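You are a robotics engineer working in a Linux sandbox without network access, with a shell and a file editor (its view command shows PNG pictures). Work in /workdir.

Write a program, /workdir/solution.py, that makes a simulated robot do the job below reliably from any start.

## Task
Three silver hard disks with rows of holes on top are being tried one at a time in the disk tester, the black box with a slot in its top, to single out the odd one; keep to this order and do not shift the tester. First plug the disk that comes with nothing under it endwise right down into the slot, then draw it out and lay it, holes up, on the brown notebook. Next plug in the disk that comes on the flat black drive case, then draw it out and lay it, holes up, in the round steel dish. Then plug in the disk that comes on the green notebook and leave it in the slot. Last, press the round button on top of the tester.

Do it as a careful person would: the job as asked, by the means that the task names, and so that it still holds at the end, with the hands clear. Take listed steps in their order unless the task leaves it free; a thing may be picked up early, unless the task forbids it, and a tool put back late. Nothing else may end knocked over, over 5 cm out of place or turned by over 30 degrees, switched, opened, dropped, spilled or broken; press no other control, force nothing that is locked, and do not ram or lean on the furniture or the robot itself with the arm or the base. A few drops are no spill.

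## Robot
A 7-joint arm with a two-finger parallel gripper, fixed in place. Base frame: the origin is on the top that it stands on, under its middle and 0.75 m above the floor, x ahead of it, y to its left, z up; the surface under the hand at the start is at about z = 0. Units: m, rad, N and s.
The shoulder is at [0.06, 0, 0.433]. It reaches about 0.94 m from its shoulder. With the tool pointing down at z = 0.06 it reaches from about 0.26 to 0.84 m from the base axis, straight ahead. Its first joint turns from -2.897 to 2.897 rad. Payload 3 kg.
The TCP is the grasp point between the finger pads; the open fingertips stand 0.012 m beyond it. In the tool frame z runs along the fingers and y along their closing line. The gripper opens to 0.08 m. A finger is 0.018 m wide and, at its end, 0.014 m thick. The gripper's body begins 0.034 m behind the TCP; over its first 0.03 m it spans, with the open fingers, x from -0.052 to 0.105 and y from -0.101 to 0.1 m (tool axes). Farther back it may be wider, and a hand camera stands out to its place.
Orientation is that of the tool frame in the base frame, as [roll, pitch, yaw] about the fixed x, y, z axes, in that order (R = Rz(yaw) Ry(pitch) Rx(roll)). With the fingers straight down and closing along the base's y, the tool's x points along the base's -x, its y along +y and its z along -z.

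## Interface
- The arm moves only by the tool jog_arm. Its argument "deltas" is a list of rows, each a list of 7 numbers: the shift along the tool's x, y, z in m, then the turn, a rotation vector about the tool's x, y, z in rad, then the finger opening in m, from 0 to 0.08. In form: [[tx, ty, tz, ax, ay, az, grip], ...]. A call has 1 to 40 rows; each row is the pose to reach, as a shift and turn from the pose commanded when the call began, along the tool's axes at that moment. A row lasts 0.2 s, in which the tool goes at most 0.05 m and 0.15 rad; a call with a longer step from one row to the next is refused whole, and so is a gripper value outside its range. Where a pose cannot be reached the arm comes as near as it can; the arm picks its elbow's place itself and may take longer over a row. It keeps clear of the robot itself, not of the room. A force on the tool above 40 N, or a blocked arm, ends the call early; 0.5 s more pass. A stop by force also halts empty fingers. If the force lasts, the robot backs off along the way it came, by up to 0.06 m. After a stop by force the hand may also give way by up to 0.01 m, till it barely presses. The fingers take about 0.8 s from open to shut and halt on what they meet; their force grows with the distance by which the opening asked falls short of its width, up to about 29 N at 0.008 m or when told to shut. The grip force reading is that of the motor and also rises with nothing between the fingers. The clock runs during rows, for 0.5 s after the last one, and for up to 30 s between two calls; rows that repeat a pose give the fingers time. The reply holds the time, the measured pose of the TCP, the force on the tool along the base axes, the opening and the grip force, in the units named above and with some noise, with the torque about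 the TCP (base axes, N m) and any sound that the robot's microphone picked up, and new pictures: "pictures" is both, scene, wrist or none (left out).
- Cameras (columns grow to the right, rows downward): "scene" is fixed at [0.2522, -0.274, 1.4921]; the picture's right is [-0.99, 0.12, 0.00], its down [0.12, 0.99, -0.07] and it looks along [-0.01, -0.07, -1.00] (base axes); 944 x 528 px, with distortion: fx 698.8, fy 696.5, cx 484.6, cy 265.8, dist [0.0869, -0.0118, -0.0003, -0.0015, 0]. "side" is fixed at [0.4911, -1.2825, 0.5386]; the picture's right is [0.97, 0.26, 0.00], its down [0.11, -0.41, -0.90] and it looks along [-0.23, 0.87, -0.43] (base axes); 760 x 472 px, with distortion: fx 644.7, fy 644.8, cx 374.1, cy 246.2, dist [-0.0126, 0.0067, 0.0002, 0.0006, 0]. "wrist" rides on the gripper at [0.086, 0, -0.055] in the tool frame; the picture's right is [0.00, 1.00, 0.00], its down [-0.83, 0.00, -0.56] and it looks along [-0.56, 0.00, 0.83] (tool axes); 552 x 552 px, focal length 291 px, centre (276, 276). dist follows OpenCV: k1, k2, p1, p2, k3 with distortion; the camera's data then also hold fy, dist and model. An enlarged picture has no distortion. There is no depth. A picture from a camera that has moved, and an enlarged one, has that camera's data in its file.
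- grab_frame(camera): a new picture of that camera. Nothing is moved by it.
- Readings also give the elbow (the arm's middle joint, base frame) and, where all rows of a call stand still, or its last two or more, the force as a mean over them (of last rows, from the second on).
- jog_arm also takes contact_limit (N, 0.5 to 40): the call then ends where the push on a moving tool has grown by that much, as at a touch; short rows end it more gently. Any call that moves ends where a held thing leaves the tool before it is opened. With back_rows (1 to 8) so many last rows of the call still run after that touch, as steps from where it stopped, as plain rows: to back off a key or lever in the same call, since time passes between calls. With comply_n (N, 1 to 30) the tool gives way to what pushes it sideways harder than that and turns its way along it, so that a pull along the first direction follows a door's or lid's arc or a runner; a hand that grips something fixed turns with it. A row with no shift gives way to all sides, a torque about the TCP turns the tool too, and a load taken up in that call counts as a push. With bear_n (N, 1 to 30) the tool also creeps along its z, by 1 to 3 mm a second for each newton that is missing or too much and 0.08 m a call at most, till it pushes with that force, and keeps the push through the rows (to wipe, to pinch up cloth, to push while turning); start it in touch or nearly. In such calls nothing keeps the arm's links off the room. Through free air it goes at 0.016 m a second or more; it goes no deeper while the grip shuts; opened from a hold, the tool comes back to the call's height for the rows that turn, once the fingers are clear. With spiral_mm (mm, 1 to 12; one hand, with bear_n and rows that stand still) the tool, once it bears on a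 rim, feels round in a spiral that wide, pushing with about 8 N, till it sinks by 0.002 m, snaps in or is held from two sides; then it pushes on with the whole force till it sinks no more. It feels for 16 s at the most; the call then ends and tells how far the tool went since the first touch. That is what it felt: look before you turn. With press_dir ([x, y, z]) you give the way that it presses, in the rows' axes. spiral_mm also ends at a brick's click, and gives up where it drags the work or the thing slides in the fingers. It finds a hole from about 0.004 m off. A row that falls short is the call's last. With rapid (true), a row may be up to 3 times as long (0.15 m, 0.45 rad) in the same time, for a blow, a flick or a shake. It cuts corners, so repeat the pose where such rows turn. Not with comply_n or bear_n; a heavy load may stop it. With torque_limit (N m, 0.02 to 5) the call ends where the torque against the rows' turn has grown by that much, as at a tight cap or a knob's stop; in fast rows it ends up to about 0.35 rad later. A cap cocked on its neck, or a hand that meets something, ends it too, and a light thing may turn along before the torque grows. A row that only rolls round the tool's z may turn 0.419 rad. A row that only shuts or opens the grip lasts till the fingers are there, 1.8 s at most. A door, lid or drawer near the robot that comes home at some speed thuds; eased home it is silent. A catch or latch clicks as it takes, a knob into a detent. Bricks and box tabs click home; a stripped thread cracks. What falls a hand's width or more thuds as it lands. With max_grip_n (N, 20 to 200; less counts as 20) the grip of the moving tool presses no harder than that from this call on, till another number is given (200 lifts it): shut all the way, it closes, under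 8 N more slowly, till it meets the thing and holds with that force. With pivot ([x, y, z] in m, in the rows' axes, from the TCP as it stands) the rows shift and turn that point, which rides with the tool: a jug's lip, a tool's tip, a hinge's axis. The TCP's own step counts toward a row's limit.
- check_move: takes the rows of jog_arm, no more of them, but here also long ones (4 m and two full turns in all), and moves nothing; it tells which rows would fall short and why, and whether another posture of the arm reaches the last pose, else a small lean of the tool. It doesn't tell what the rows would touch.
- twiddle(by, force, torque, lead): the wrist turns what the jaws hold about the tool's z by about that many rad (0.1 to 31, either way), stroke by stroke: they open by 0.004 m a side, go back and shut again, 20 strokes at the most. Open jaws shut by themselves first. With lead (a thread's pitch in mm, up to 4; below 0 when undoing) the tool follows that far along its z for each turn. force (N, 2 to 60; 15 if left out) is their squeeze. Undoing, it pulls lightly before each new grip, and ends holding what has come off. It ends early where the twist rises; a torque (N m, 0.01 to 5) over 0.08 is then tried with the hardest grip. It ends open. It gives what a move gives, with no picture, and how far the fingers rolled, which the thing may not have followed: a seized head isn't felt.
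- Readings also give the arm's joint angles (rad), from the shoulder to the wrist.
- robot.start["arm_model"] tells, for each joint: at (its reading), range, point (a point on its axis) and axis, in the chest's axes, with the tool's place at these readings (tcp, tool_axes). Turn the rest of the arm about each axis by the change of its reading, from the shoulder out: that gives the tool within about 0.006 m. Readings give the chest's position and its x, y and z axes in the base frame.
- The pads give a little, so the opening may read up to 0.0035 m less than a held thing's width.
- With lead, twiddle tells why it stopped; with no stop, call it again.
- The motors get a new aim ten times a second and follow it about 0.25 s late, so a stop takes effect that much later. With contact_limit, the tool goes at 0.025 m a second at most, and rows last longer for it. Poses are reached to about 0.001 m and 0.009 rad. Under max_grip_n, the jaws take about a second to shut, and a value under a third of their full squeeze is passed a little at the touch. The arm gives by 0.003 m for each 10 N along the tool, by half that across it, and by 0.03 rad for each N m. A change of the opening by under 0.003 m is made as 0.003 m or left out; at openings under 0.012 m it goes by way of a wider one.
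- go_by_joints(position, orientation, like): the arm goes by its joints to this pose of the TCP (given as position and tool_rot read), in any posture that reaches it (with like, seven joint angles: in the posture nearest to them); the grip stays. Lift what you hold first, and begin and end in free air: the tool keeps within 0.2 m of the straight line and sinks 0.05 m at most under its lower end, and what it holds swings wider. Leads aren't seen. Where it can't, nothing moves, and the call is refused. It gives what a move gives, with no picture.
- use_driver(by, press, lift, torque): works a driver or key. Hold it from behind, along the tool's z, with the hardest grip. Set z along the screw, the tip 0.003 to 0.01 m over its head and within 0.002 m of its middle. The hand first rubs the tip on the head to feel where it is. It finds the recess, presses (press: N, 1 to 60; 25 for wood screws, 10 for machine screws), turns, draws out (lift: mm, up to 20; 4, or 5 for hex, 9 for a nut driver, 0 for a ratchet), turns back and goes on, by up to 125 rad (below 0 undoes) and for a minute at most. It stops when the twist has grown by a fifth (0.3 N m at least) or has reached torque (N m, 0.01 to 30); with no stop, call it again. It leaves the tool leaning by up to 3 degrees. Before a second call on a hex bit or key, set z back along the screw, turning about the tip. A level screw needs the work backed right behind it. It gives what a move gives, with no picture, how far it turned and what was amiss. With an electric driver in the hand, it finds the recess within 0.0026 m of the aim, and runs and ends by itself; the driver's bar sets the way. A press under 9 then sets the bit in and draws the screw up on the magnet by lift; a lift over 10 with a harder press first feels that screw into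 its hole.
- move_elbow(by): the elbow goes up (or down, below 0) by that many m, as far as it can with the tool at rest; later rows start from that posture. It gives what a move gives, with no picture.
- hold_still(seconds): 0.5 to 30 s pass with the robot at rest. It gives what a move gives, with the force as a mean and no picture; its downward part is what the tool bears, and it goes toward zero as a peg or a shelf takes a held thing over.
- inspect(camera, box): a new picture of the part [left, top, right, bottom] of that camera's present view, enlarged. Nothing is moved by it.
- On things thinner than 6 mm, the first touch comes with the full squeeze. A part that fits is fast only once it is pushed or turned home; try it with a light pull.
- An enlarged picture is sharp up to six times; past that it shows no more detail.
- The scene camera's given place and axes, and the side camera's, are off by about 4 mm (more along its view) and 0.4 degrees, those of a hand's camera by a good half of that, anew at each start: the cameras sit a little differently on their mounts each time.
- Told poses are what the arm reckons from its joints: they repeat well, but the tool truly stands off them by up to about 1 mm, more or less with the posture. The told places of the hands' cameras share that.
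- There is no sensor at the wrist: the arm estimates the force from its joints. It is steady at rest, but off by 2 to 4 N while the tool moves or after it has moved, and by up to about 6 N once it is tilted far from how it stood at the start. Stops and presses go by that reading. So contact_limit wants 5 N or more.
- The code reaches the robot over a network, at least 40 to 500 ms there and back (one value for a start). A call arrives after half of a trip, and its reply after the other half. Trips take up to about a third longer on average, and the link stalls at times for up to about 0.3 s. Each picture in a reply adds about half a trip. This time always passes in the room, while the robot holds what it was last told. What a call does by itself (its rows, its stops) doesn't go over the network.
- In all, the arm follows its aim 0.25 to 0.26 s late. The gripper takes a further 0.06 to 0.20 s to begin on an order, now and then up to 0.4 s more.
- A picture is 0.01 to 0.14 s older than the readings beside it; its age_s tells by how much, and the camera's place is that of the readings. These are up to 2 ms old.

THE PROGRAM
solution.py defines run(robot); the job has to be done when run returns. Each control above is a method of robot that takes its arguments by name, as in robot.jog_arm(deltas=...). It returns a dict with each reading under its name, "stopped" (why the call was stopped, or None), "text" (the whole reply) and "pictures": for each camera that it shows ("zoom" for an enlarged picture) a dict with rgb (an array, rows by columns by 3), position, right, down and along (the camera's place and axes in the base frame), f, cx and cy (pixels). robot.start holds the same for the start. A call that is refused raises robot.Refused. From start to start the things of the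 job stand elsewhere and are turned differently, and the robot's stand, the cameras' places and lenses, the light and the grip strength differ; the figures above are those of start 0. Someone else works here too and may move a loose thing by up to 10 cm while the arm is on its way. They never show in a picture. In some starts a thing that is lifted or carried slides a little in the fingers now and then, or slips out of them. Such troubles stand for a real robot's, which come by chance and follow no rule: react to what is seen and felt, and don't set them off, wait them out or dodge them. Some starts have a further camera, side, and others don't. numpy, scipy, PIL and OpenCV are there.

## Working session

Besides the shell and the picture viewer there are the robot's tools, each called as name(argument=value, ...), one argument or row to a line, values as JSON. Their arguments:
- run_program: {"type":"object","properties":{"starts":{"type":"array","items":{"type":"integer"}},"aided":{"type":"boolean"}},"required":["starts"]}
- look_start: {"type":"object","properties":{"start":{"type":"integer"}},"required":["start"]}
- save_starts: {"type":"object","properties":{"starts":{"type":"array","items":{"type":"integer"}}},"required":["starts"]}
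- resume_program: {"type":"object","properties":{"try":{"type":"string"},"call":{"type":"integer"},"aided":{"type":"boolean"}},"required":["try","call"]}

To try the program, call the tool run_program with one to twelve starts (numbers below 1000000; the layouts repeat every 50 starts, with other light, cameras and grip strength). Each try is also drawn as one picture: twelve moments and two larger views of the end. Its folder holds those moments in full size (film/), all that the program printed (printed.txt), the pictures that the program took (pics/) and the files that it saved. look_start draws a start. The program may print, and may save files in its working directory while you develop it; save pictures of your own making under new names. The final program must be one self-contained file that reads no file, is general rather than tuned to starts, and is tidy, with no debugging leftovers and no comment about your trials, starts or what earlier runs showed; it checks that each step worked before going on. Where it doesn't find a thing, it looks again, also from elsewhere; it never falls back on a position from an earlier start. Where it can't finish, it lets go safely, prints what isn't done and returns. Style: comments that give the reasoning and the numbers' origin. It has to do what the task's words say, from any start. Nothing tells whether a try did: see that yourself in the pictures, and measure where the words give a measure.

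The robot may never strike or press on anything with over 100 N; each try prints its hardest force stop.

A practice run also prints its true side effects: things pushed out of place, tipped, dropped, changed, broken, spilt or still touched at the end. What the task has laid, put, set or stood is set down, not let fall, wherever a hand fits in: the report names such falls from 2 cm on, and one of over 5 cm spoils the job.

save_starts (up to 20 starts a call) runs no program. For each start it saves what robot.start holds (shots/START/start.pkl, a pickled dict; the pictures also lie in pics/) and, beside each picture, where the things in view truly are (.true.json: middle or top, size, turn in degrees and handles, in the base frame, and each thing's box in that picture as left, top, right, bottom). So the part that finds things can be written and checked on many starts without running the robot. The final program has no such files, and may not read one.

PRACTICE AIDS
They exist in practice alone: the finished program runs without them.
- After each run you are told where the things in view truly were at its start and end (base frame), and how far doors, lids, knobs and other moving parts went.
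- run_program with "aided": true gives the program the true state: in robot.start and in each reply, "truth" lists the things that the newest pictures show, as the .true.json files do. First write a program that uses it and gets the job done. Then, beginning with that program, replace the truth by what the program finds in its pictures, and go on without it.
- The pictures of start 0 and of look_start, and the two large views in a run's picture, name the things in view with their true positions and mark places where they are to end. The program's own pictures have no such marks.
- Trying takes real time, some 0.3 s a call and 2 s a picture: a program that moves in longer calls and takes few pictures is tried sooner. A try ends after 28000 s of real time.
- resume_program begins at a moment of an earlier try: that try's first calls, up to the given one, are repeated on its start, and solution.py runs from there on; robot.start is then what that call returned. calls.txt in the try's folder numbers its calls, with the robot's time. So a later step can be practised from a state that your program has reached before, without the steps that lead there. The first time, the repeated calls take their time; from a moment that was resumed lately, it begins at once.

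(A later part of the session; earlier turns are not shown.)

```bash
cd /workdir; ls; ls dev dev/parts; wc -l dev/parts/*; cat dev/build.sh; cat dev/parts/10_geom.py dev/parts/20_arm.py
```

```text
__pycache__
dev
pics
runs
shots
solution.py
start0
tools_list.py
tools_list2.py
dev:
aid0.py
aid1.py
aid2.py
build.sh
data.py
env.py
exp1.py
exp2.py
exp3.py
exp4.py
exp5.py
exp6.py
exp7.py
expc.py
hook.py
kin.py
lib0.py
meas1.py
meas2.py
meas3.py
mock.py
mont.py
parts
pics.py
plan0.py
rep.sh
slides.py
stress.py
sub.py
t_end.py
t_kin.py
t_mask.py
t_ov.py
t_plan.py
t_plan2.py
t_plan3.py
t_post.py
t_search.py
t_things.py
t_track.py
util.py
x1.py

dev/parts:
10_geom.py
20_arm.py
30_shapes.py
40_view.py
50_eyes.py
60_job.py
  111 dev/parts/10_geom.py
  248 dev/parts/20_arm.py
   67 dev/parts/30_shapes.py
  186 dev/parts/40_view.py
  148 dev/parts/50_eyes.py
  642 dev/parts/60_job.py
 1402 total
#!/bin/bash
# build.sh [extra files...]
cd /workdir; cat dev/parts/[0-8]*.py "$@" > solution.py; python3 -m py_compile solution.py && wc -l solution.py
import cv2
import numpy as np
from scipy import fft
from scipy.optimize import least_squares
from scipy.spatial.transform import Rotation

# ---------------------------------------------------------------- geometry
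# A pose is a 4 x 4 matrix; units are m, rad and N unless a name says degrees.

X, Y, Z = np.eye(3)


def unit(v):
    return np.asarray(v, float) / np.linalg.norm(v)


def pose(R, p=(0, 0, 0)):
    T = np.eye(4)
    T[:3, :3], T[:3, 3] = R, p
    return T


def shift(v):
    return pose(np.eye(3), v)


def turn(rotvec):
    return pose(Rotation.from_rotvec(rotvec).as_matrix())


def level(x, y, z, yaw):
    return shift([x, y, z]) @ turn(yaw * Z)


def axes(x, z, p=(0, 0, 0)):
    """The pose at p whose z axis is z and whose x axis is as near to x as can be."""
    z = unit(z)
    x = unit(x - z * np.dot(x, z))
    return pose(np.column_stack([x, np.cross(z, x), z]), p)


def inv(T):
    return pose(T[:3, :3].T, -T[:3, :3].T @ T[:3, 3])


def apply(T, points):
    return np.asarray(points) @ T[:3, :3].T + T[:3, 3]


def rotvec(T):
    return Rotation.from_matrix(T[:3, :3]).as_rotvec()


def motion(six):
    """A shift and then a turn, from six numbers."""
    return shift(six[:3]) @ turn(six[3:])


def twist(T):
    return np.concatenate([T[:3, 3], rotvec(T)])


def yaw_of(T):
    return np.arctan2(T[1, 0], T[0, 0])


def apart(A, B):
    """Distance and angle between two poses."""
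    return np.linalg.norm(A[:3, 3] - B[:3, 3]), np.linalg.norm(rotvec(inv(A) @ B))


def beside(A, B):
    """Distance between two poses as seen from above."""
    return np.linalg.norm(A[:2, 3] - B[:2, 3])


def lean(A, B):
    """Angle between two poses, leaving out any turn about the vertical."""
    return np.arccos(np.clip(A[2, :3] @ B[2, :3], -1, 1))


def raised(T, height):
    return shift(height * Z) @ T


def at_height(T, height):
    return raised(T, height - T[2, 3])


def box_points(low, high, step=0.025):
    """Points along the twelve edges of a box."""
    ticks = [np.linspace(a, b, int(np.ceil((b - a) / step)) + 1) for a, b in zip(low, high)]
    points = np.array(np.meshgrid(*ticks)).reshape(3, -1).T
    return points[((points == low) | (points == high)).sum(1) >= 2]


def box_gap(points, T, low, high):
    """Signed distance of points from a box that is given in the frame T."""
    local = (points - T[:3, 3]) @ T[:3, :3]
    out = np.maximum(np.array(low) - local, local - np.array(high))
    return np.linalg.norm(np.maximum(out, 0), axis=-1) + np.minimum(out.max(-1), 0)


class Trouble(Exception):
    """A step did not work; the caller looks again and retries, or gives up."""


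class Dropped(Trouble):
    """The disk has left the fingers."""


# ---------------------------------------------------------------- the arm
# The hand's outline in tool axes: body, the small box on its back, and the camera.
# The outer limits are those of the data sheet, the rest is read off pictures of the hand.
HAND = np.vstack([box_points([-0.02, -0.102, -0.1], [0.02, 0.102, -0.034]),
                  box_points([-0.052, -0.018, -0.082], [-0.03, 0.018, -0.042]),
                  box_points([0.075, -0.015, -0.082], [0.105, 0.015, -0.046])])
FINGERS = np.vstack([box_points([-0.009, 0.04, -0.034], [0.009, 0.056, 0.012]),
                     box_points([-0.009, -0.056, -0.034], [0.009, -0.04, 0.012])])
OPEN, SHUT = 0.08, 0.0


class Planner:
    """Postures and joint paths that keep the whole arm off a list of boxes (pose, low, high)."""

    def __init__(self, start):
        model = start["arm_model"]
        chest = pose(np.array(start["chest axes"]).T, start["chest position"])
        self.at = np.array(model["at"])
        self.low, self.high = np.array(model["range"]).T
        self.points = apply(chest, model["point"])
        self.axes = np.array([unit(chest[:3, :3] @ a) for a in model["axis"]])
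        self.tool = chest @ axes(np.array(model["tool_axes"][0]), model["tool_axes"][2], model["tcp"])
        self.random = np.random.default_rng(0)
        self.known = []  # postures found lately; as first guesses they keep plans and moves alike

    def forward(self, Q):
        """Tool positions, tool axes, joint points and joint axes for rows of joint angles."""
        Q = np.atleast_2d(Q)
        R, t = np.tile(np.eye(3), (len(Q), 1, 1)), np.zeros((len(Q), 3))
        points, spins = np.empty((2, len(Q), 7, 3))
        for j, (point, axis) in enumerate(zip(self.points, self.axes)):
            points[:, j], spins[:, j] = R @ point + t, R @ axis
            K, angle = np.cross(np.eye(3), axis), (Q[:, j] - self.at[j])[:, None, None]
            R = R @ (np.eye(3) + np.sin(angle) * K + (1 - np.cos(angle)) * (K @ K))
            t = points[:, j] - R @ point
        return R @ self.tool[:3, 3] + t, R @ self.tool[:3, :3], points, spins

    def tool_at(self, q):
        p, R, _, _ = self.forward(q)
        return pose(R[0], p[0])

    def jacobian(self, Q):
        """Tool poses and transposed Jacobians; a radian counts as 0.3 m, the hand's length."""
        p, R, points, spins = self.forward(Q)
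        return p, R, np.concatenate([np.cross(spins, p[:, None] - points), 0.3 * spins], 2)

    def inverse(self, T, Q):
        """Damped least squares from each row of Q. Gives the joint angles and which of them reach T."""
        Q = np.array(np.atleast_2d(Q), float)
        for _ in range(40):
            p, R, J = self.jacobian(Q)
            twist = Rotation.from_matrix(T[:3, :3] @ R.transpose(0, 2, 1)).as_rotvec()
            miss = np.hstack([T[:3, 3] - p, 0.3 * twist])
            size = np.linalg.norm(miss, axis=1)
            if size.max() < 1e-4:
                break
            damped = J.transpose(0, 2, 1) @ J + (1e-4 + 0.02 * size)[:, None, None] * np.eye(6)
            step = (J @ np.linalg.solve(damped, miss[..., None]))[..., 0]
            step /= np.maximum(1, np.abs(step).max(1, keepdims=True) / 0.4)
            Q = np.clip(Q + step, self.low + 0.03, self.high - 0.03)
        return Q, size < 5e-4

    def clearance(self, Q, boxes, carried=None):
        """For each posture the least gap from the links (as balls) and the hand to the bench and boxes."""
        p, R, points, spins = self.forward(Q)
        elbow, wrist, z = points[:, 3], points[:, 4], R[:, :, 2]
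        hinge, forearm, flex = spins[:, 3], spins[:, 4], spins[:, 5]
        balls = [(elbow + 0.045 * hinge, 0.07), (elbow - 0.045 * hinge, 0.07),
                 (wrist - 0.3 * forearm, 0.065), (wrist - 0.23 * forearm, 0.062),
                 (wrist - 0.16 * forearm + 0.045 * flex, 0.05), (wrist - 0.085 * forearm + 0.08 * flex, 0.042),
                 (wrist + 0.07 * flex, 0.064), (wrist, 0.058), (p - 0.125 * z + 0.062 * R[:, :, 1], 0.032)]
        balls += [(p - back * z, 0.05) for back in (0.125, 0.165, 0.205, 0.25)]
        outline = HAND if carried is None else np.vstack([HAND, carried])
        centres = np.concatenate([np.stack([c for c, _ in balls], 1), p[:, None] + outline @ R.transpose(0, 2, 1)], 1)
        radii = np.concatenate([[r for _, r in balls], np.zeros(len(outline))])
        gap = (centres[..., 2] - radii).min(1)
        for box in boxes:
            gap = np.minimum(gap, (box_gap(centres, *box) - radii).min(1))
        return gap

    def rate(self, poses, boxes, now, Q):
        """From the guesses Q, postures that let the tool glide through the poses, with their costs and gaps."""
        path = []
        for T in poses:
            Q, good = self.inverse(T, Q)
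            good &= (np.abs(Q[:, 2]) < 1.5) & (Q[:, 1] > -1.0)  # elbow up
            if path:
                good &= np.abs(Q - path[-1]).max(1) < 1.0
            if not good.any():
                return Q[:1], np.array([np.inf]), np.array([-np.inf])
            path = [rows[good] for rows in path + [Q]]
            Q = path[-1]
        path = np.array(path)
        flat = path.reshape(-1, 7)
        gap = self.clearance(flat, boxes).reshape(len(poses), -1).min(0)
        margin = np.minimum(path - self.low, self.high - path).min((0, 2))
        agility = np.linalg.svd(self.jacobian(flat)[2], compute_uv=False)[:, -1].reshape(len(poses), -1).min(0)
        # Room comes first, then distance from joint limits and singular postures, then a short way there.
        cost = (100 * np.maximum(0, 0.03 - gap) + 300 * np.maximum(0, 0.015 - gap)
                + 10 * np.maximum(0, 0.35 - margin) + 40 * np.maximum(0, 0.07 - agility)
                + 0.7 * np.abs(path[0, :, 2]) + 0.3 * np.linalg.norm(path[0] - now, axis=1))
        return path[0], cost, gap

    def posture(self, poses, boxes, now, rounds):
        """The best posture from which the tool can glide through the poses: (cost, gap, joint angles).
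        The first round guesses at random; further rounds also search near the best so far."""
        kept, near = np.vstack([now, *self.known]), np.empty((0, 7))
        for _ in range(rounds):
            Q = self.random.uniform(self.low, self.high, (60, 7))
            Q[:, 1:4] = self.random.uniform([0, -1.2, 1], [1.4, 1.2, 2.7], (60, 3))
            Q[:, 0] = np.arctan2(poses[0][1, 3], poses[0][0, 3] - self.points[0, 0]) - Q[:, 2]
            Q, cost, gap = self.rate(poses, boxes, now, np.vstack([kept, near, Q]))
            order = np.argsort(cost)
            kept = Q[order[:10]]
            near = kept[self.random.integers(len(kept), size=40)] + self.random.normal(0, 0.15, (40, 7))
        self.known = [q for q in self.known[-30:] if np.abs(q - kept[0]).max() > 0.15] + [kept[0]]
        return cost[order[0]], gap[order[0]], kept[0]

    def route(self, start, goal, boxes, carried, fence):
        """Corners of a clear path in joint space: straight if that is clear, else by one or two ways round.
        The tool keeps inside the box fence if it can, and else strays from it as little as it can."""
        ends = np.array([start, goal])
        need = min(0.02, self.clearance(ends, boxes, carried).min() - 0.003)

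        def stray(Q):
            return box_gap(self.forward(Q)[0], *fence).clip(0)

        def clear(a, b, limit):
            Q = np.linspace(a, b, 2 + int(np.abs(b - a).max() / 0.05))
            return stray(Q).max() <= limit and self.clearance(Q, boxes, carried).min() >= need

        for limit in stray(ends).max() + np.array([0.005, 0.04, 0.1, np.inf]):
            if clear(start, goal, limit):
                return [goal]
            for spread in (0.15, 0.3, 0.5, 0.8):
                vias = start + self.random.uniform(0.2, 0.8, (600, 1)) * (goal - start) + self.random.normal(0, spread, (600, 7))
                vias = np.clip(vias, self.low + 0.1, self.high - 0.1)
                vias = vias[stray(vias) <= limit][:150]
                vias = vias[self.clearance(vias, boxes, carried) > 0.025]
                vias = vias[np.argsort(np.linalg.norm(vias - start, axis=1) + np.linalg.norm(vias - goal, axis=1))][:30]
                first = [k for k, via in enumerate(vias) if clear(start, via, limit)]
                last = [k for k, via in enumerate(vias) if clear(via, goal, limit)]
                for way in [[k] for k in first if k in last] + [[i, k] for i in first[:4] for k in last[:4]]:
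                    if clear(vias[way[0]], vias[way[-1]], limit):
                        return [*vias[way], goal]
        raise Trouble("no clear way for the arm")


class Arm:
    """The robot's controls in terms of tool poses in the base frame."""

    def __init__(self, robot):
        self.robot = robot
        self.planner = Planner(robot.start)
        self.grip, self.holding, self.clicked = OPEN, False, False
        self.note(robot.start)

    def note(self, reply):
        self.tool = pose(Rotation.from_euler("xyz", reply["tool_rot"]).as_matrix(), reply["position"])
        self.joints = np.array(reply["joint angles"])
        self.push = reply["force"][2]
        self.opening = reply["opening"]

    def call(self, control, **arguments):
        """Use a control and take in its readings."""
        try:
            reply = getattr(self.robot, control)(**arguments)
        except self.robot.Refused as refusal:
            raise Trouble(f"{control} was refused: {refusal}")
        if "position" not in reply:  # a picture comes without readings
            return reply
        self.note(reply)
        self.clicked |= any(line.startswith("heard") and "click" in line for line in reply["text"].splitlines())
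        if self.holding and (self.opening < 0.06 or "left the tool" in (reply["stopped"] or "")):
            self.holding = False
            raise Dropped("the disk slipped out of the fingers")
        return reply

    def glide(self, T, step=0.03, limit=None, **extra):
        """Go straight to T by rows of at most step; tell whether a touch of limit newtons stopped it."""
        way = twist(inv(self.tool) @ T)
        count = int(np.ceil(max(np.linalg.norm(way[:3]) / step, np.linalg.norm(way[3:]) / 0.1, 1)))
        rows = [(way * k / count).tolist() + [self.grip] for k in range(1, min(count, 39) + 1)]
        if limit is not None:
            extra["contact_limit"] = limit
        if self.call("jog_arm", deltas=rows + rows[-1:], **extra)["stopped"]:
            return True
        return self.glide(T, step, **extra) if count > 39 else False

    def move(self, T, step=0.03, within=0.002):
        """Go straight to T through free air, and take out the millimetre by which a move may miss."""
        for _ in range(3):
            distance, angle = apart(self.tool, T)
            if distance < within and angle < 10 * within:
                return
            if self.glide(T, step):
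                raise Trouble("the arm was stopped on its way")
        if apart(self.tool, T)[0] > 0.003:
            raise Trouble("the arm did not get where it was sent")

    def lift(self, height, step=0.02, limit=None):
        """Shift the arm's aim straight up, or down if negative; tell whether a touch stopped it."""
        return self.glide(raised(self.tool, height), step, limit)

    def lower(self, T, limit, step=0.002, slack=0.0):
        """Feel the way down to T; tell whether something bore the hand before it got there.
        The force reading wanders by some newtons on the move, so a stop higher than slack is tried again."""
        for _ in range(2):
            if not self.glide(T, step, limit):
                return False
            if self.tool[2, 3] < T[2, 3] + slack:
                break
        return True

    def bear(self, force, free):
        """From a touch, push down until force is reached or something clicks, then ease off. free is
        the force reading in free air. The arm is a spring of about 7 N for each of these 3 mm steps."""
        self.clicked = False
        for _ in range(7):
            self.lift(-0.003)
            if self.push - free > force or self.clicked:
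                break
        for _ in range(7):
            if self.push - free < 7:
                break
            self.lift(0.003)

    def wipe(self, way, force):
        """From a touch, go along way while pressing down with force."""
        self.glide(shift(way) @ self.tool, 0.005, bear_n=force, press_dir=(-self.tool[2, :3]).tolist())

    def fingers(self, opening):
        self.grip, self.holding = opening, False
        self.call("jog_arm", deltas=[[0.0] * 6 + [opening]] * 3)

    def swing(self, corners, T):
        """Go by the joints through the postures corners, the last of which puts the tool at T."""
        for corner in corners:
            # Short legs keep the arm on the path that was checked.
            legs = 1 + int(np.abs(corner - self.joints).max() / 0.8)
            for q in np.linspace(self.joints, corner, legs + 1)[1:]:
                aim = T if np.allclose(q, corners[-1]) else self.planner.tool_at(q)
                angles = Rotation.from_matrix(aim[:3, :3]).as_euler("xyz")
                if self.call("go_by_joints", position=aim[:3, 3].tolist(), orientation=angles.tolist(),
                             like=q.tolist())["stopped"]:
                    raise Trouble("the arm was stopped on its way")
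```

```bash
cd /workdir; cat dev/parts/30_shapes.py dev/parts/40_view.py
```

```text
# ---------------------------------------------------------------- what the things look like
# An outline is a table of edge samples: point, tangent, normal of the face that carries the edge
# (it is seen only from that side), and shade: 1 if the inside is brighter, -1 if darker, 0 if either.
# All sizes are measured in rectified close-ups of the things.

def edge_path(face, corners, shade=0, step=0.004):
    """Samples along a polyline that runs anticlockwise round an area in the plane z = 0 of face."""
    corners = apply(face, [[x, y, 0] for x, y in corners])
    rows = []
    for a, b in zip(corners, corners[1:]):
        count = max(1, round(np.linalg.norm(b - a) / step))
        rows += [[*(a + (b - a) * (k + 0.5) / count), *unit(b - a), *face[:3, 2], shade] for k in range(count)]
    return np.array(rows)


def edge_rect(face, half_x, half_y, shade=0, step=0.004):
    signs = [(-1, -1), (1, -1), (1, 1), (-1, 1), (-1, -1)]
    return edge_path(face, [(i * half_x, j * half_y) for i, j in signs], shade, step)


def edge_ring(face, radius, count, shade=0):
    angles = (np.arange(count + 1) + 0.5) * 2 * np.pi / count
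    radius /= np.cos(np.pi / count)  # the samples are the middles of the polygon's sides
    return edge_path(face, radius * np.column_stack([np.cos(angles), np.sin(angles)]), shade, step=1)


# The disk's frame: origin in the middle of the face with the holes, z out of that face, y toward
# the connector. The body is 72 x 102 x 10 mm; a small tab sticks out at the other end.
THICK, HALF_LENGTH = 0.010, 0.051
DISK_BOX = [-0.036, -0.061, -THICK], [0.036, HALF_LENGTH, 0]
HOLES = np.array([[x, y, 0] for y in (0.032, 0.012, -0.012, -0.038) for x in (-0.011, 0, 0.011, 0.022)
                  if (x, y) != (0.022, 0.012)])
UNDERSIDE, TAB_END = axes(-X, -Z, [0, 0, -0.0095]), axes(X, -Y, [0, -HALF_LENGTH, 0])
DISK = np.vstack([edge_ring(shift(hole), 0.0035, 8, -1) for hole in HOLES] + [
    edge_rect(np.eye(4), 0.036, HALF_LENGTH),
    edge_path(np.eye(4), [(0.022, -0.052), (0.022, -0.061), (0.032, -0.061), (0.032, -0.052)], 0, 0.003),
    # From the tab's end one sees the bright edge of the bent sheet, and the darker drive 1 mm inside it.
    edge_path(TAB_END, [(0.021, 0), (-0.036, 0), (-0.036, -0.0075)], 1, 0.002),
    edge_path(TAB_END, [(-0.0353, -0.0075), (-0.0353, -0.0007), (0.021, -0.0007)], 1, 0.002),
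    edge_path(TAB_END, [(0.0353, -0.001), (0.0353, -0.0075), (0.036, -0.0075), (0.036, 0)], 1, 0.001),
    edge_path(TAB_END @ shift(-0.001 * Z), [(-0.035, -0.0095), (0.025, -0.0095)]),
    edge_rect(UNDERSIDE, 0.0355, HALF_LENGTH - 0.0005),
    edge_rect(UNDERSIDE, 0.0283, 0.0405, 1, 0.003),  # the white label
    edge_path(axes(-X, -Z), [(-0.032, -0.052), (-0.032, -0.061), (-0.022, -0.061), (-0.022, -0.052)], 1, 0.0015)])
# How a disk can rest on a level surface, as its pose over the middle of its footprint.
HOLES_UP = shift(THICK * Z)
HOLES_DOWN = turn(np.pi * Y)
UPRIGHT = axes(X, Y, [0, THICK / 2, HALF_LENGTH])

# The tester's frame: origin on the bench under the slot's middle, x along the slot, y away from the button.
TESTER_TOP, SLOT_FLOOR = 0.055, 0.020
TESTER_BOX = [-0.06, -0.055, 0], [0.06, 0.035, TESTER_TOP]
BUTTON = np.array([0.035, -0.032, 0.056])
TESTER = np.vstack([edge_rect(shift(TESTER_TOP * Z), 0.0375, 0.006, -1, 0.002),
                    edge_rect(shift([0, -0.01, TESTER_TOP - 0.003]), 0.0595, 0.0445, 0, 0.006),  # under the bevel
                    edge_ring(shift(BUTTON), 0.0078, 16, 1)])

# The brown notebook has a blue stripe, 18 mm wide, across one end.
NOTEBOOK_TOP = 0.008
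NOTEBOOK = np.vstack([edge_rect(shift(NOTEBOOK_TOP * Z), 0.05, 0.075),
                      edge_path(shift(NOTEBOOK_TOP * Z), [(-0.05, -0.057), (0.05, -0.057)])])

# The dish shows its rim and the edge of its floor. A level disk meets its sloping wall at DISK_SEAT.
DISH_RIM, DISH_RADIUS, DISK_SEAT = 0.042, 0.075, 0.022
DISH = np.vstack([edge_ring(shift(DISH_RIM * Z), DISH_RADIUS, 100), edge_ring(shift(0.0135 * Z), 0.0635, 60)])


# ---------------------------------------------------------------- seeing

class View:
    """One picture and its camera; finds outlines in it."""

    def __init__(self, picture, mount=np.eye(4)):
        self.told = axes(np.array(picture["right"]), picture["along"], picture["position"])
        self.camera = self.told @ mount
        self.focal = np.array([picture["f"], picture.get("fy", picture["f"])])
        self.centre = np.array([picture["cx"], picture["cy"]]) - 0.5
        self.lens = picture.get("dist")
        self.rgb = picture["rgb"]
        self.free = np.ones(self.rgb.shape[:2], np.uint8)
        # On a log scale an edge is equally strong in light and in shade; the 12 tames the grain in black.
        self.light = np.log(self.rgb.astype(np.float32) + 12)
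        self.slope_x, self.slope_y = self.slopes(self.light, 1.0)
        self.grain = self.directions(self.slope_x, self.slope_y)

    @staticmethod
    def slopes(image, blur):
        image = cv2.GaussianBlur(image, (0, 0), blur)
        return cv2.Sobel(image, cv2.CV_32F, 1, 0) / 8, cv2.Sobel(image, cv2.CV_32F, 0, 1) / 8

    @staticmethod
    def directions(slope_x, slope_y):
        """The edge normal at twice its angle, so that its sign drops out; of length 1 at any clear edge."""
        doubled = ((slope_x + 1j * slope_y) ** 2).mean(2)
        return doubled / ((slope_x ** 2 + slope_y ** 2).mean(2) + 0.025 ** 2)

    def pixels(self, points):
        local = (points - self.camera[:3, 3]) @ self.camera[:3, :3]
        depth = np.maximum(local[..., 2], 1e-3)
        x, y = local[..., 0] / depth, local[..., 1] / depth
        if self.lens is not None:
            k1, k2, p1, p2, k3 = self.lens
            r2 = np.minimum(x * x + y * y, 1.5)  # farther out the polynomial would fold back into the picture
            gain = 1 + k1 * r2 + k2 * r2 ** 2 + k3 * r2 ** 3
            x, y = (x * gain + 2 * p1 * x * y + p2 * (r2 + 2 * x * x), y * gain + p1 * (r2 + 2 * y * y) + 2 * p2 * x * y)
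        return np.clip(np.stack([x, y], -1) * self.focal + self.centre, -2e4, 2e4)

    @staticmethod
    def sample(image, pixels):
        pixels = np.atleast_2d(pixels).astype(np.float32)
        return cv2.remap(image, pixels if pixels.ndim == 3 else pixels[None], None, cv2.INTER_LINEAR)

    def hide(self, T, *boxes):
        """Leave out the part of the picture that is covered by the hull of boxes (low, high) in the frame T."""
        corners = apply(T, np.vstack([box_points(*box, step=1) for box in boxes]))
        cv2.fillConvexPoly(self.free, cv2.convexHull(self.pixels(corners).astype(np.int32)), 0)

    def scale(self, point):
        """Pixels per metre at a point."""
        return self.focal[0] / max((point - self.camera[:3, 3]) @ self.camera[:3, 2], 0.02)

    def ahead(self):
        """The point of the bench in the middle of the picture."""
        return self.camera[:3, 3] - self.camera[:3, 2] * self.camera[2, 3] / min(self.camera[2, 2], -0.5)

    def facing(self, outline, T, floor=-1.0):
        """The samples above floor whose face is turned toward the camera."""
        points = apply(T, outline[:, :3])
        sight = self.camera[:3, 3] - points
        cosine = (sight * (outline[:, 6:9] @ T[:3, :3].T)).sum(1) / np.linalg.norm(sight, axis=1)
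        return outline[(cosine > 0.07) & (points[:, 2] > floor)]

    def trace(self, outline, poses):
        """Pixels and inward unit normals (as complex numbers) of the samples, for one pose or a stack."""
        R, p = poses[..., :3, :3].swapaxes(-1, -2), poses[..., None, :3, 3]
        pixels = self.pixels(outline[:, :3] @ R + p)
        ahead = self.pixels((outline[:, :3] + 1e-4 * outline[:, 3:6]) @ R + p) - pixels
        normal = ahead[..., 1] - 1j * ahead[..., 0]
        return pixels, normal / (np.abs(normal) + 1e-9)

    def edges(self, outline, T, reach):
        """For each sample the nearest strong edge across it: pixel, normal, offset, weight (0 to 1), in view."""
        pixels, normal = self.trace(outline, T)
        normal = np.column_stack([normal.real, normal.imag])
        offsets = np.arange(-int(2 * reach) - 1, int(2 * reach) + 2) / 2
        line = pixels[:, None] + offsets[:, None] * normal[:, None]
        gx, gy = self.sample(self.slope_x, line), self.sample(self.slope_y, line)
        across = gx * normal[:, :1, None] + gy * normal[:, 1:, None]
        along = gx * normal[:, 1:, None] - gy * normal[:, :1, None]
        strength = np.sqrt((across ** 2).mean(2))
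        worth = np.maximum(strength - np.sqrt((along ** 2).mean(2)), 0)
        worth[across.mean(2) * outline[:, 9:] < 0] *= 0.3  # a mirroring face can invert the shade
        before, here, after = strength[:, :-2], strength[:, 1:-1], strength[:, 2:]
        worth = worth[:, 1:-1] * ((here >= before) & (here > after))
        at = np.arange(len(outline)), (np.sqrt(worth) * np.exp(-0.7 * (offsets[1:-1] / reach) ** 2)).argmax(1)
        peak = (before - after)[at] / np.minimum((before - 2 * here + after)[at], -1e-9) / 4
        seen = self.sample(self.free, pixels)[0] > 0
        weight = seen * worth[at] ** 2 / (worth[at] ** 2 + 0.012 ** 2)
        return pixels, normal, offsets[1:-1][at[1]] + np.clip(peak, -0.5, 0.5), weight, seen

    def fit(self, outline, T, spread, floor=-1.0, start=None):
        """Pull an outline onto the edges near it. Gives (score, pose): the score is the share of the
        outline that then lies on an edge. spread: how far off T may be, along and about its own axes."""
        now = T if start is None else start
        spread, scale = np.array(spread), self.scale(T[:3, 3])
        for metres in (0.004, 0.003, 0.002, 0.0015, 0.001, 0.001, 0.0007):
            reach = max(metres * scale, 1.5 + metres * 400)
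            part = self.facing(outline, now, floor)
            if len(part) < 20:
                return 0.0, T
            pixels, normal, offset, weight, seen = self.edges(part, now, reach)
            weight = weight / (1 + (2 * offset / reach) ** 2) / (0.5 * reach) ** 2
            R = now[:3, :3].T
            points = part[:, :3] @ R + now[:3, 3]
            moves = [np.tile(a, (len(part), 1)) for a in R] + [np.cross(a, points - now[:3, 3]) for a in R]
            J = np.column_stack([((self.pixels(points + 1e-5 * m) - pixels) * normal).sum(1) / 1e-5 for m in moves])
            step = np.linalg.solve(J.T @ (weight[:, None] * J) + np.diag(spread ** -2.0),
                                   J.T @ (weight * offset) - twist(inv(T) @ now) / spread ** 2)
            now = now @ motion(step)
        tolerance = max(0.0007 * scale, 1.0)
        _, _, offset, weight, seen = self.edges(part, now, 1.5 * tolerance)
        # What is mostly hidden cannot earn a high score.
        return (weight * np.exp(-0.5 * (offset / tolerance) ** 2)).sum() / max(seen.sum(), 0.45 * len(part)), now

    def track(self, outline, T, spread, floor=-1.0, pivot=(0, 0, 0)):
        """Like fit, but from farther off: narrow a cloud of trial poses down, then fit the best of them."""
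        random = np.random.default_rng(0)
        part = self.facing(outline, T, floor)
        starts, best = [T], np.zeros((1, 6))
        for share, blur in ((1.0, 0.0015), (0.35, 0.001), (0.12, 0.0006)) if len(part) else ():
            trials = best[random.integers(len(best), size=1500)] + share * np.array(spread) * random.normal(size=(1500, 6))
            poses = np.tile(np.eye(4), (len(trials), 1, 1))
            poses[:, :3, :3] = Rotation.from_rotvec(trials[:, 3:]).as_matrix()
            poses[:, :3, 3] = trials[:, :3] + pivot - poses[:, :3, :3] @ pivot
            poses = T @ poses
            grain = np.dstack([self.grain.real, self.grain.imag]) * self.free[..., None]
            pixels, normal = self.trace(part, poses)
            found = self.sample(cv2.GaussianBlur(grain, (0, 0), max(blur * self.scale(T[:3, 3]), 0.7)), pixels)
            order = np.argsort(-((found[..., 0] - 1j * found[..., 1]) * normal ** 2).real.sum(1))
            best = trials[order[:25]]
            starts.append(poses[order[0]])
        return max((self.fit(outline, T, spread, floor, start) for start in starts), key=lambda found: found[0])

    def rectified(self, image, middle, half, cell):
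        """The image as it would look from straight above if all lay in the level plane through middle."""
        ticks = np.arange(-half, half, cell)
        grid = middle + ticks[None, :, None] * X + ticks[:, None, None] * Y
        return self.sample(image, self.pixels(grid)), grid

    def search(self, outline, rest, middle, half, count, turns=48):
        """Likely poses of a thing that rests as rest says, turned any way, within half of middle.
        The edge directions in the plane of its top are correlated with those of its outline."""
        cell = 0.002
        points, tangents = apply(rest, outline[:, :3]), outline[:, 3:6] @ rest[:3, :3].T
        upward = (outline[:, 6:9] @ rest[2, :3]) > 0.9
        height = np.median(points[upward, 2])
        top = upward & (np.abs(points[:, 2] - height) < 0.011)
        points, inward = points[top, 0] + 1j * points[top, 1], 1j * (tangents[top, 0] + 1j * tangents[top, 1])
        middle = middle + height * Z
        smooth = cv2.GaussianBlur(self.light, (0, 0), max(0.4 * cell * self.scale(middle), 0.3))
        flat, grid = self.rectified(smooth, middle, half + 0.08, cell)
        valid = cv2.erode(self.rectified(self.free, middle, half + 0.08, cell)[0], np.ones((7, 7), np.uint8))
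        gx, gy = self.slopes(flat, 0.6)
        signed = (gx + 1j * gy).mean(2)
        size = (fft.next_fast_len(len(grid)),) * 2
        spectra = [fft.fft2(valid * field, size) for field in (self.directions(gx, gy), signed / (np.abs(signed) + 0.03))]
        best, best_yaw = np.full(size, -np.inf), np.zeros(size)
        for yaw in np.arange(turns) * 2 * np.pi / turns:
            at, normal = points * np.exp(1j * yaw) / cell, inward * np.exp(1j * yaw)
            product = 0
            for spectrum, values in zip(spectra, (normal ** 2, normal * outline[top, 9])):
                stamp = np.zeros(size, np.complex64)
                np.add.at(stamp, (np.round(at.imag).astype(int), np.round(at.real).astype(int)), values)
                product = product + spectrum * fft.fft2(stamp).conj()
            score = cv2.GaussianBlur(fft.ifft2(product).real, (0, 0), 0.6)
            best_yaw[score > best] = yaw
            best = np.maximum(best, score)
        best = best[:len(grid), :len(grid)]
        best[np.abs(grid - middle).max(2) > half] = -np.inf
        poses = []
        for _ in range(count):
            i, j = np.unravel_index(best.argmax(), best.shape)
            poses.append(level(*grid[i, j] - height * Z, best_yaw[i, j]) @ rest)
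            best[np.linalg.norm(grid - grid[i, j], axis=2) < 0.03] = -np.inf
        return poses

    def colour(self, points):
        """Median red, green and blue at those of the points that are in view; grey if none is."""
        pixels = self.pixels(points)
        colours = self.sample(self.rgb, pixels)[0][self.sample(self.free, pixels)[0] > 0]
        return np.median(colours, axis=0) + 5.0 if len(colours) else np.ones(3)
```

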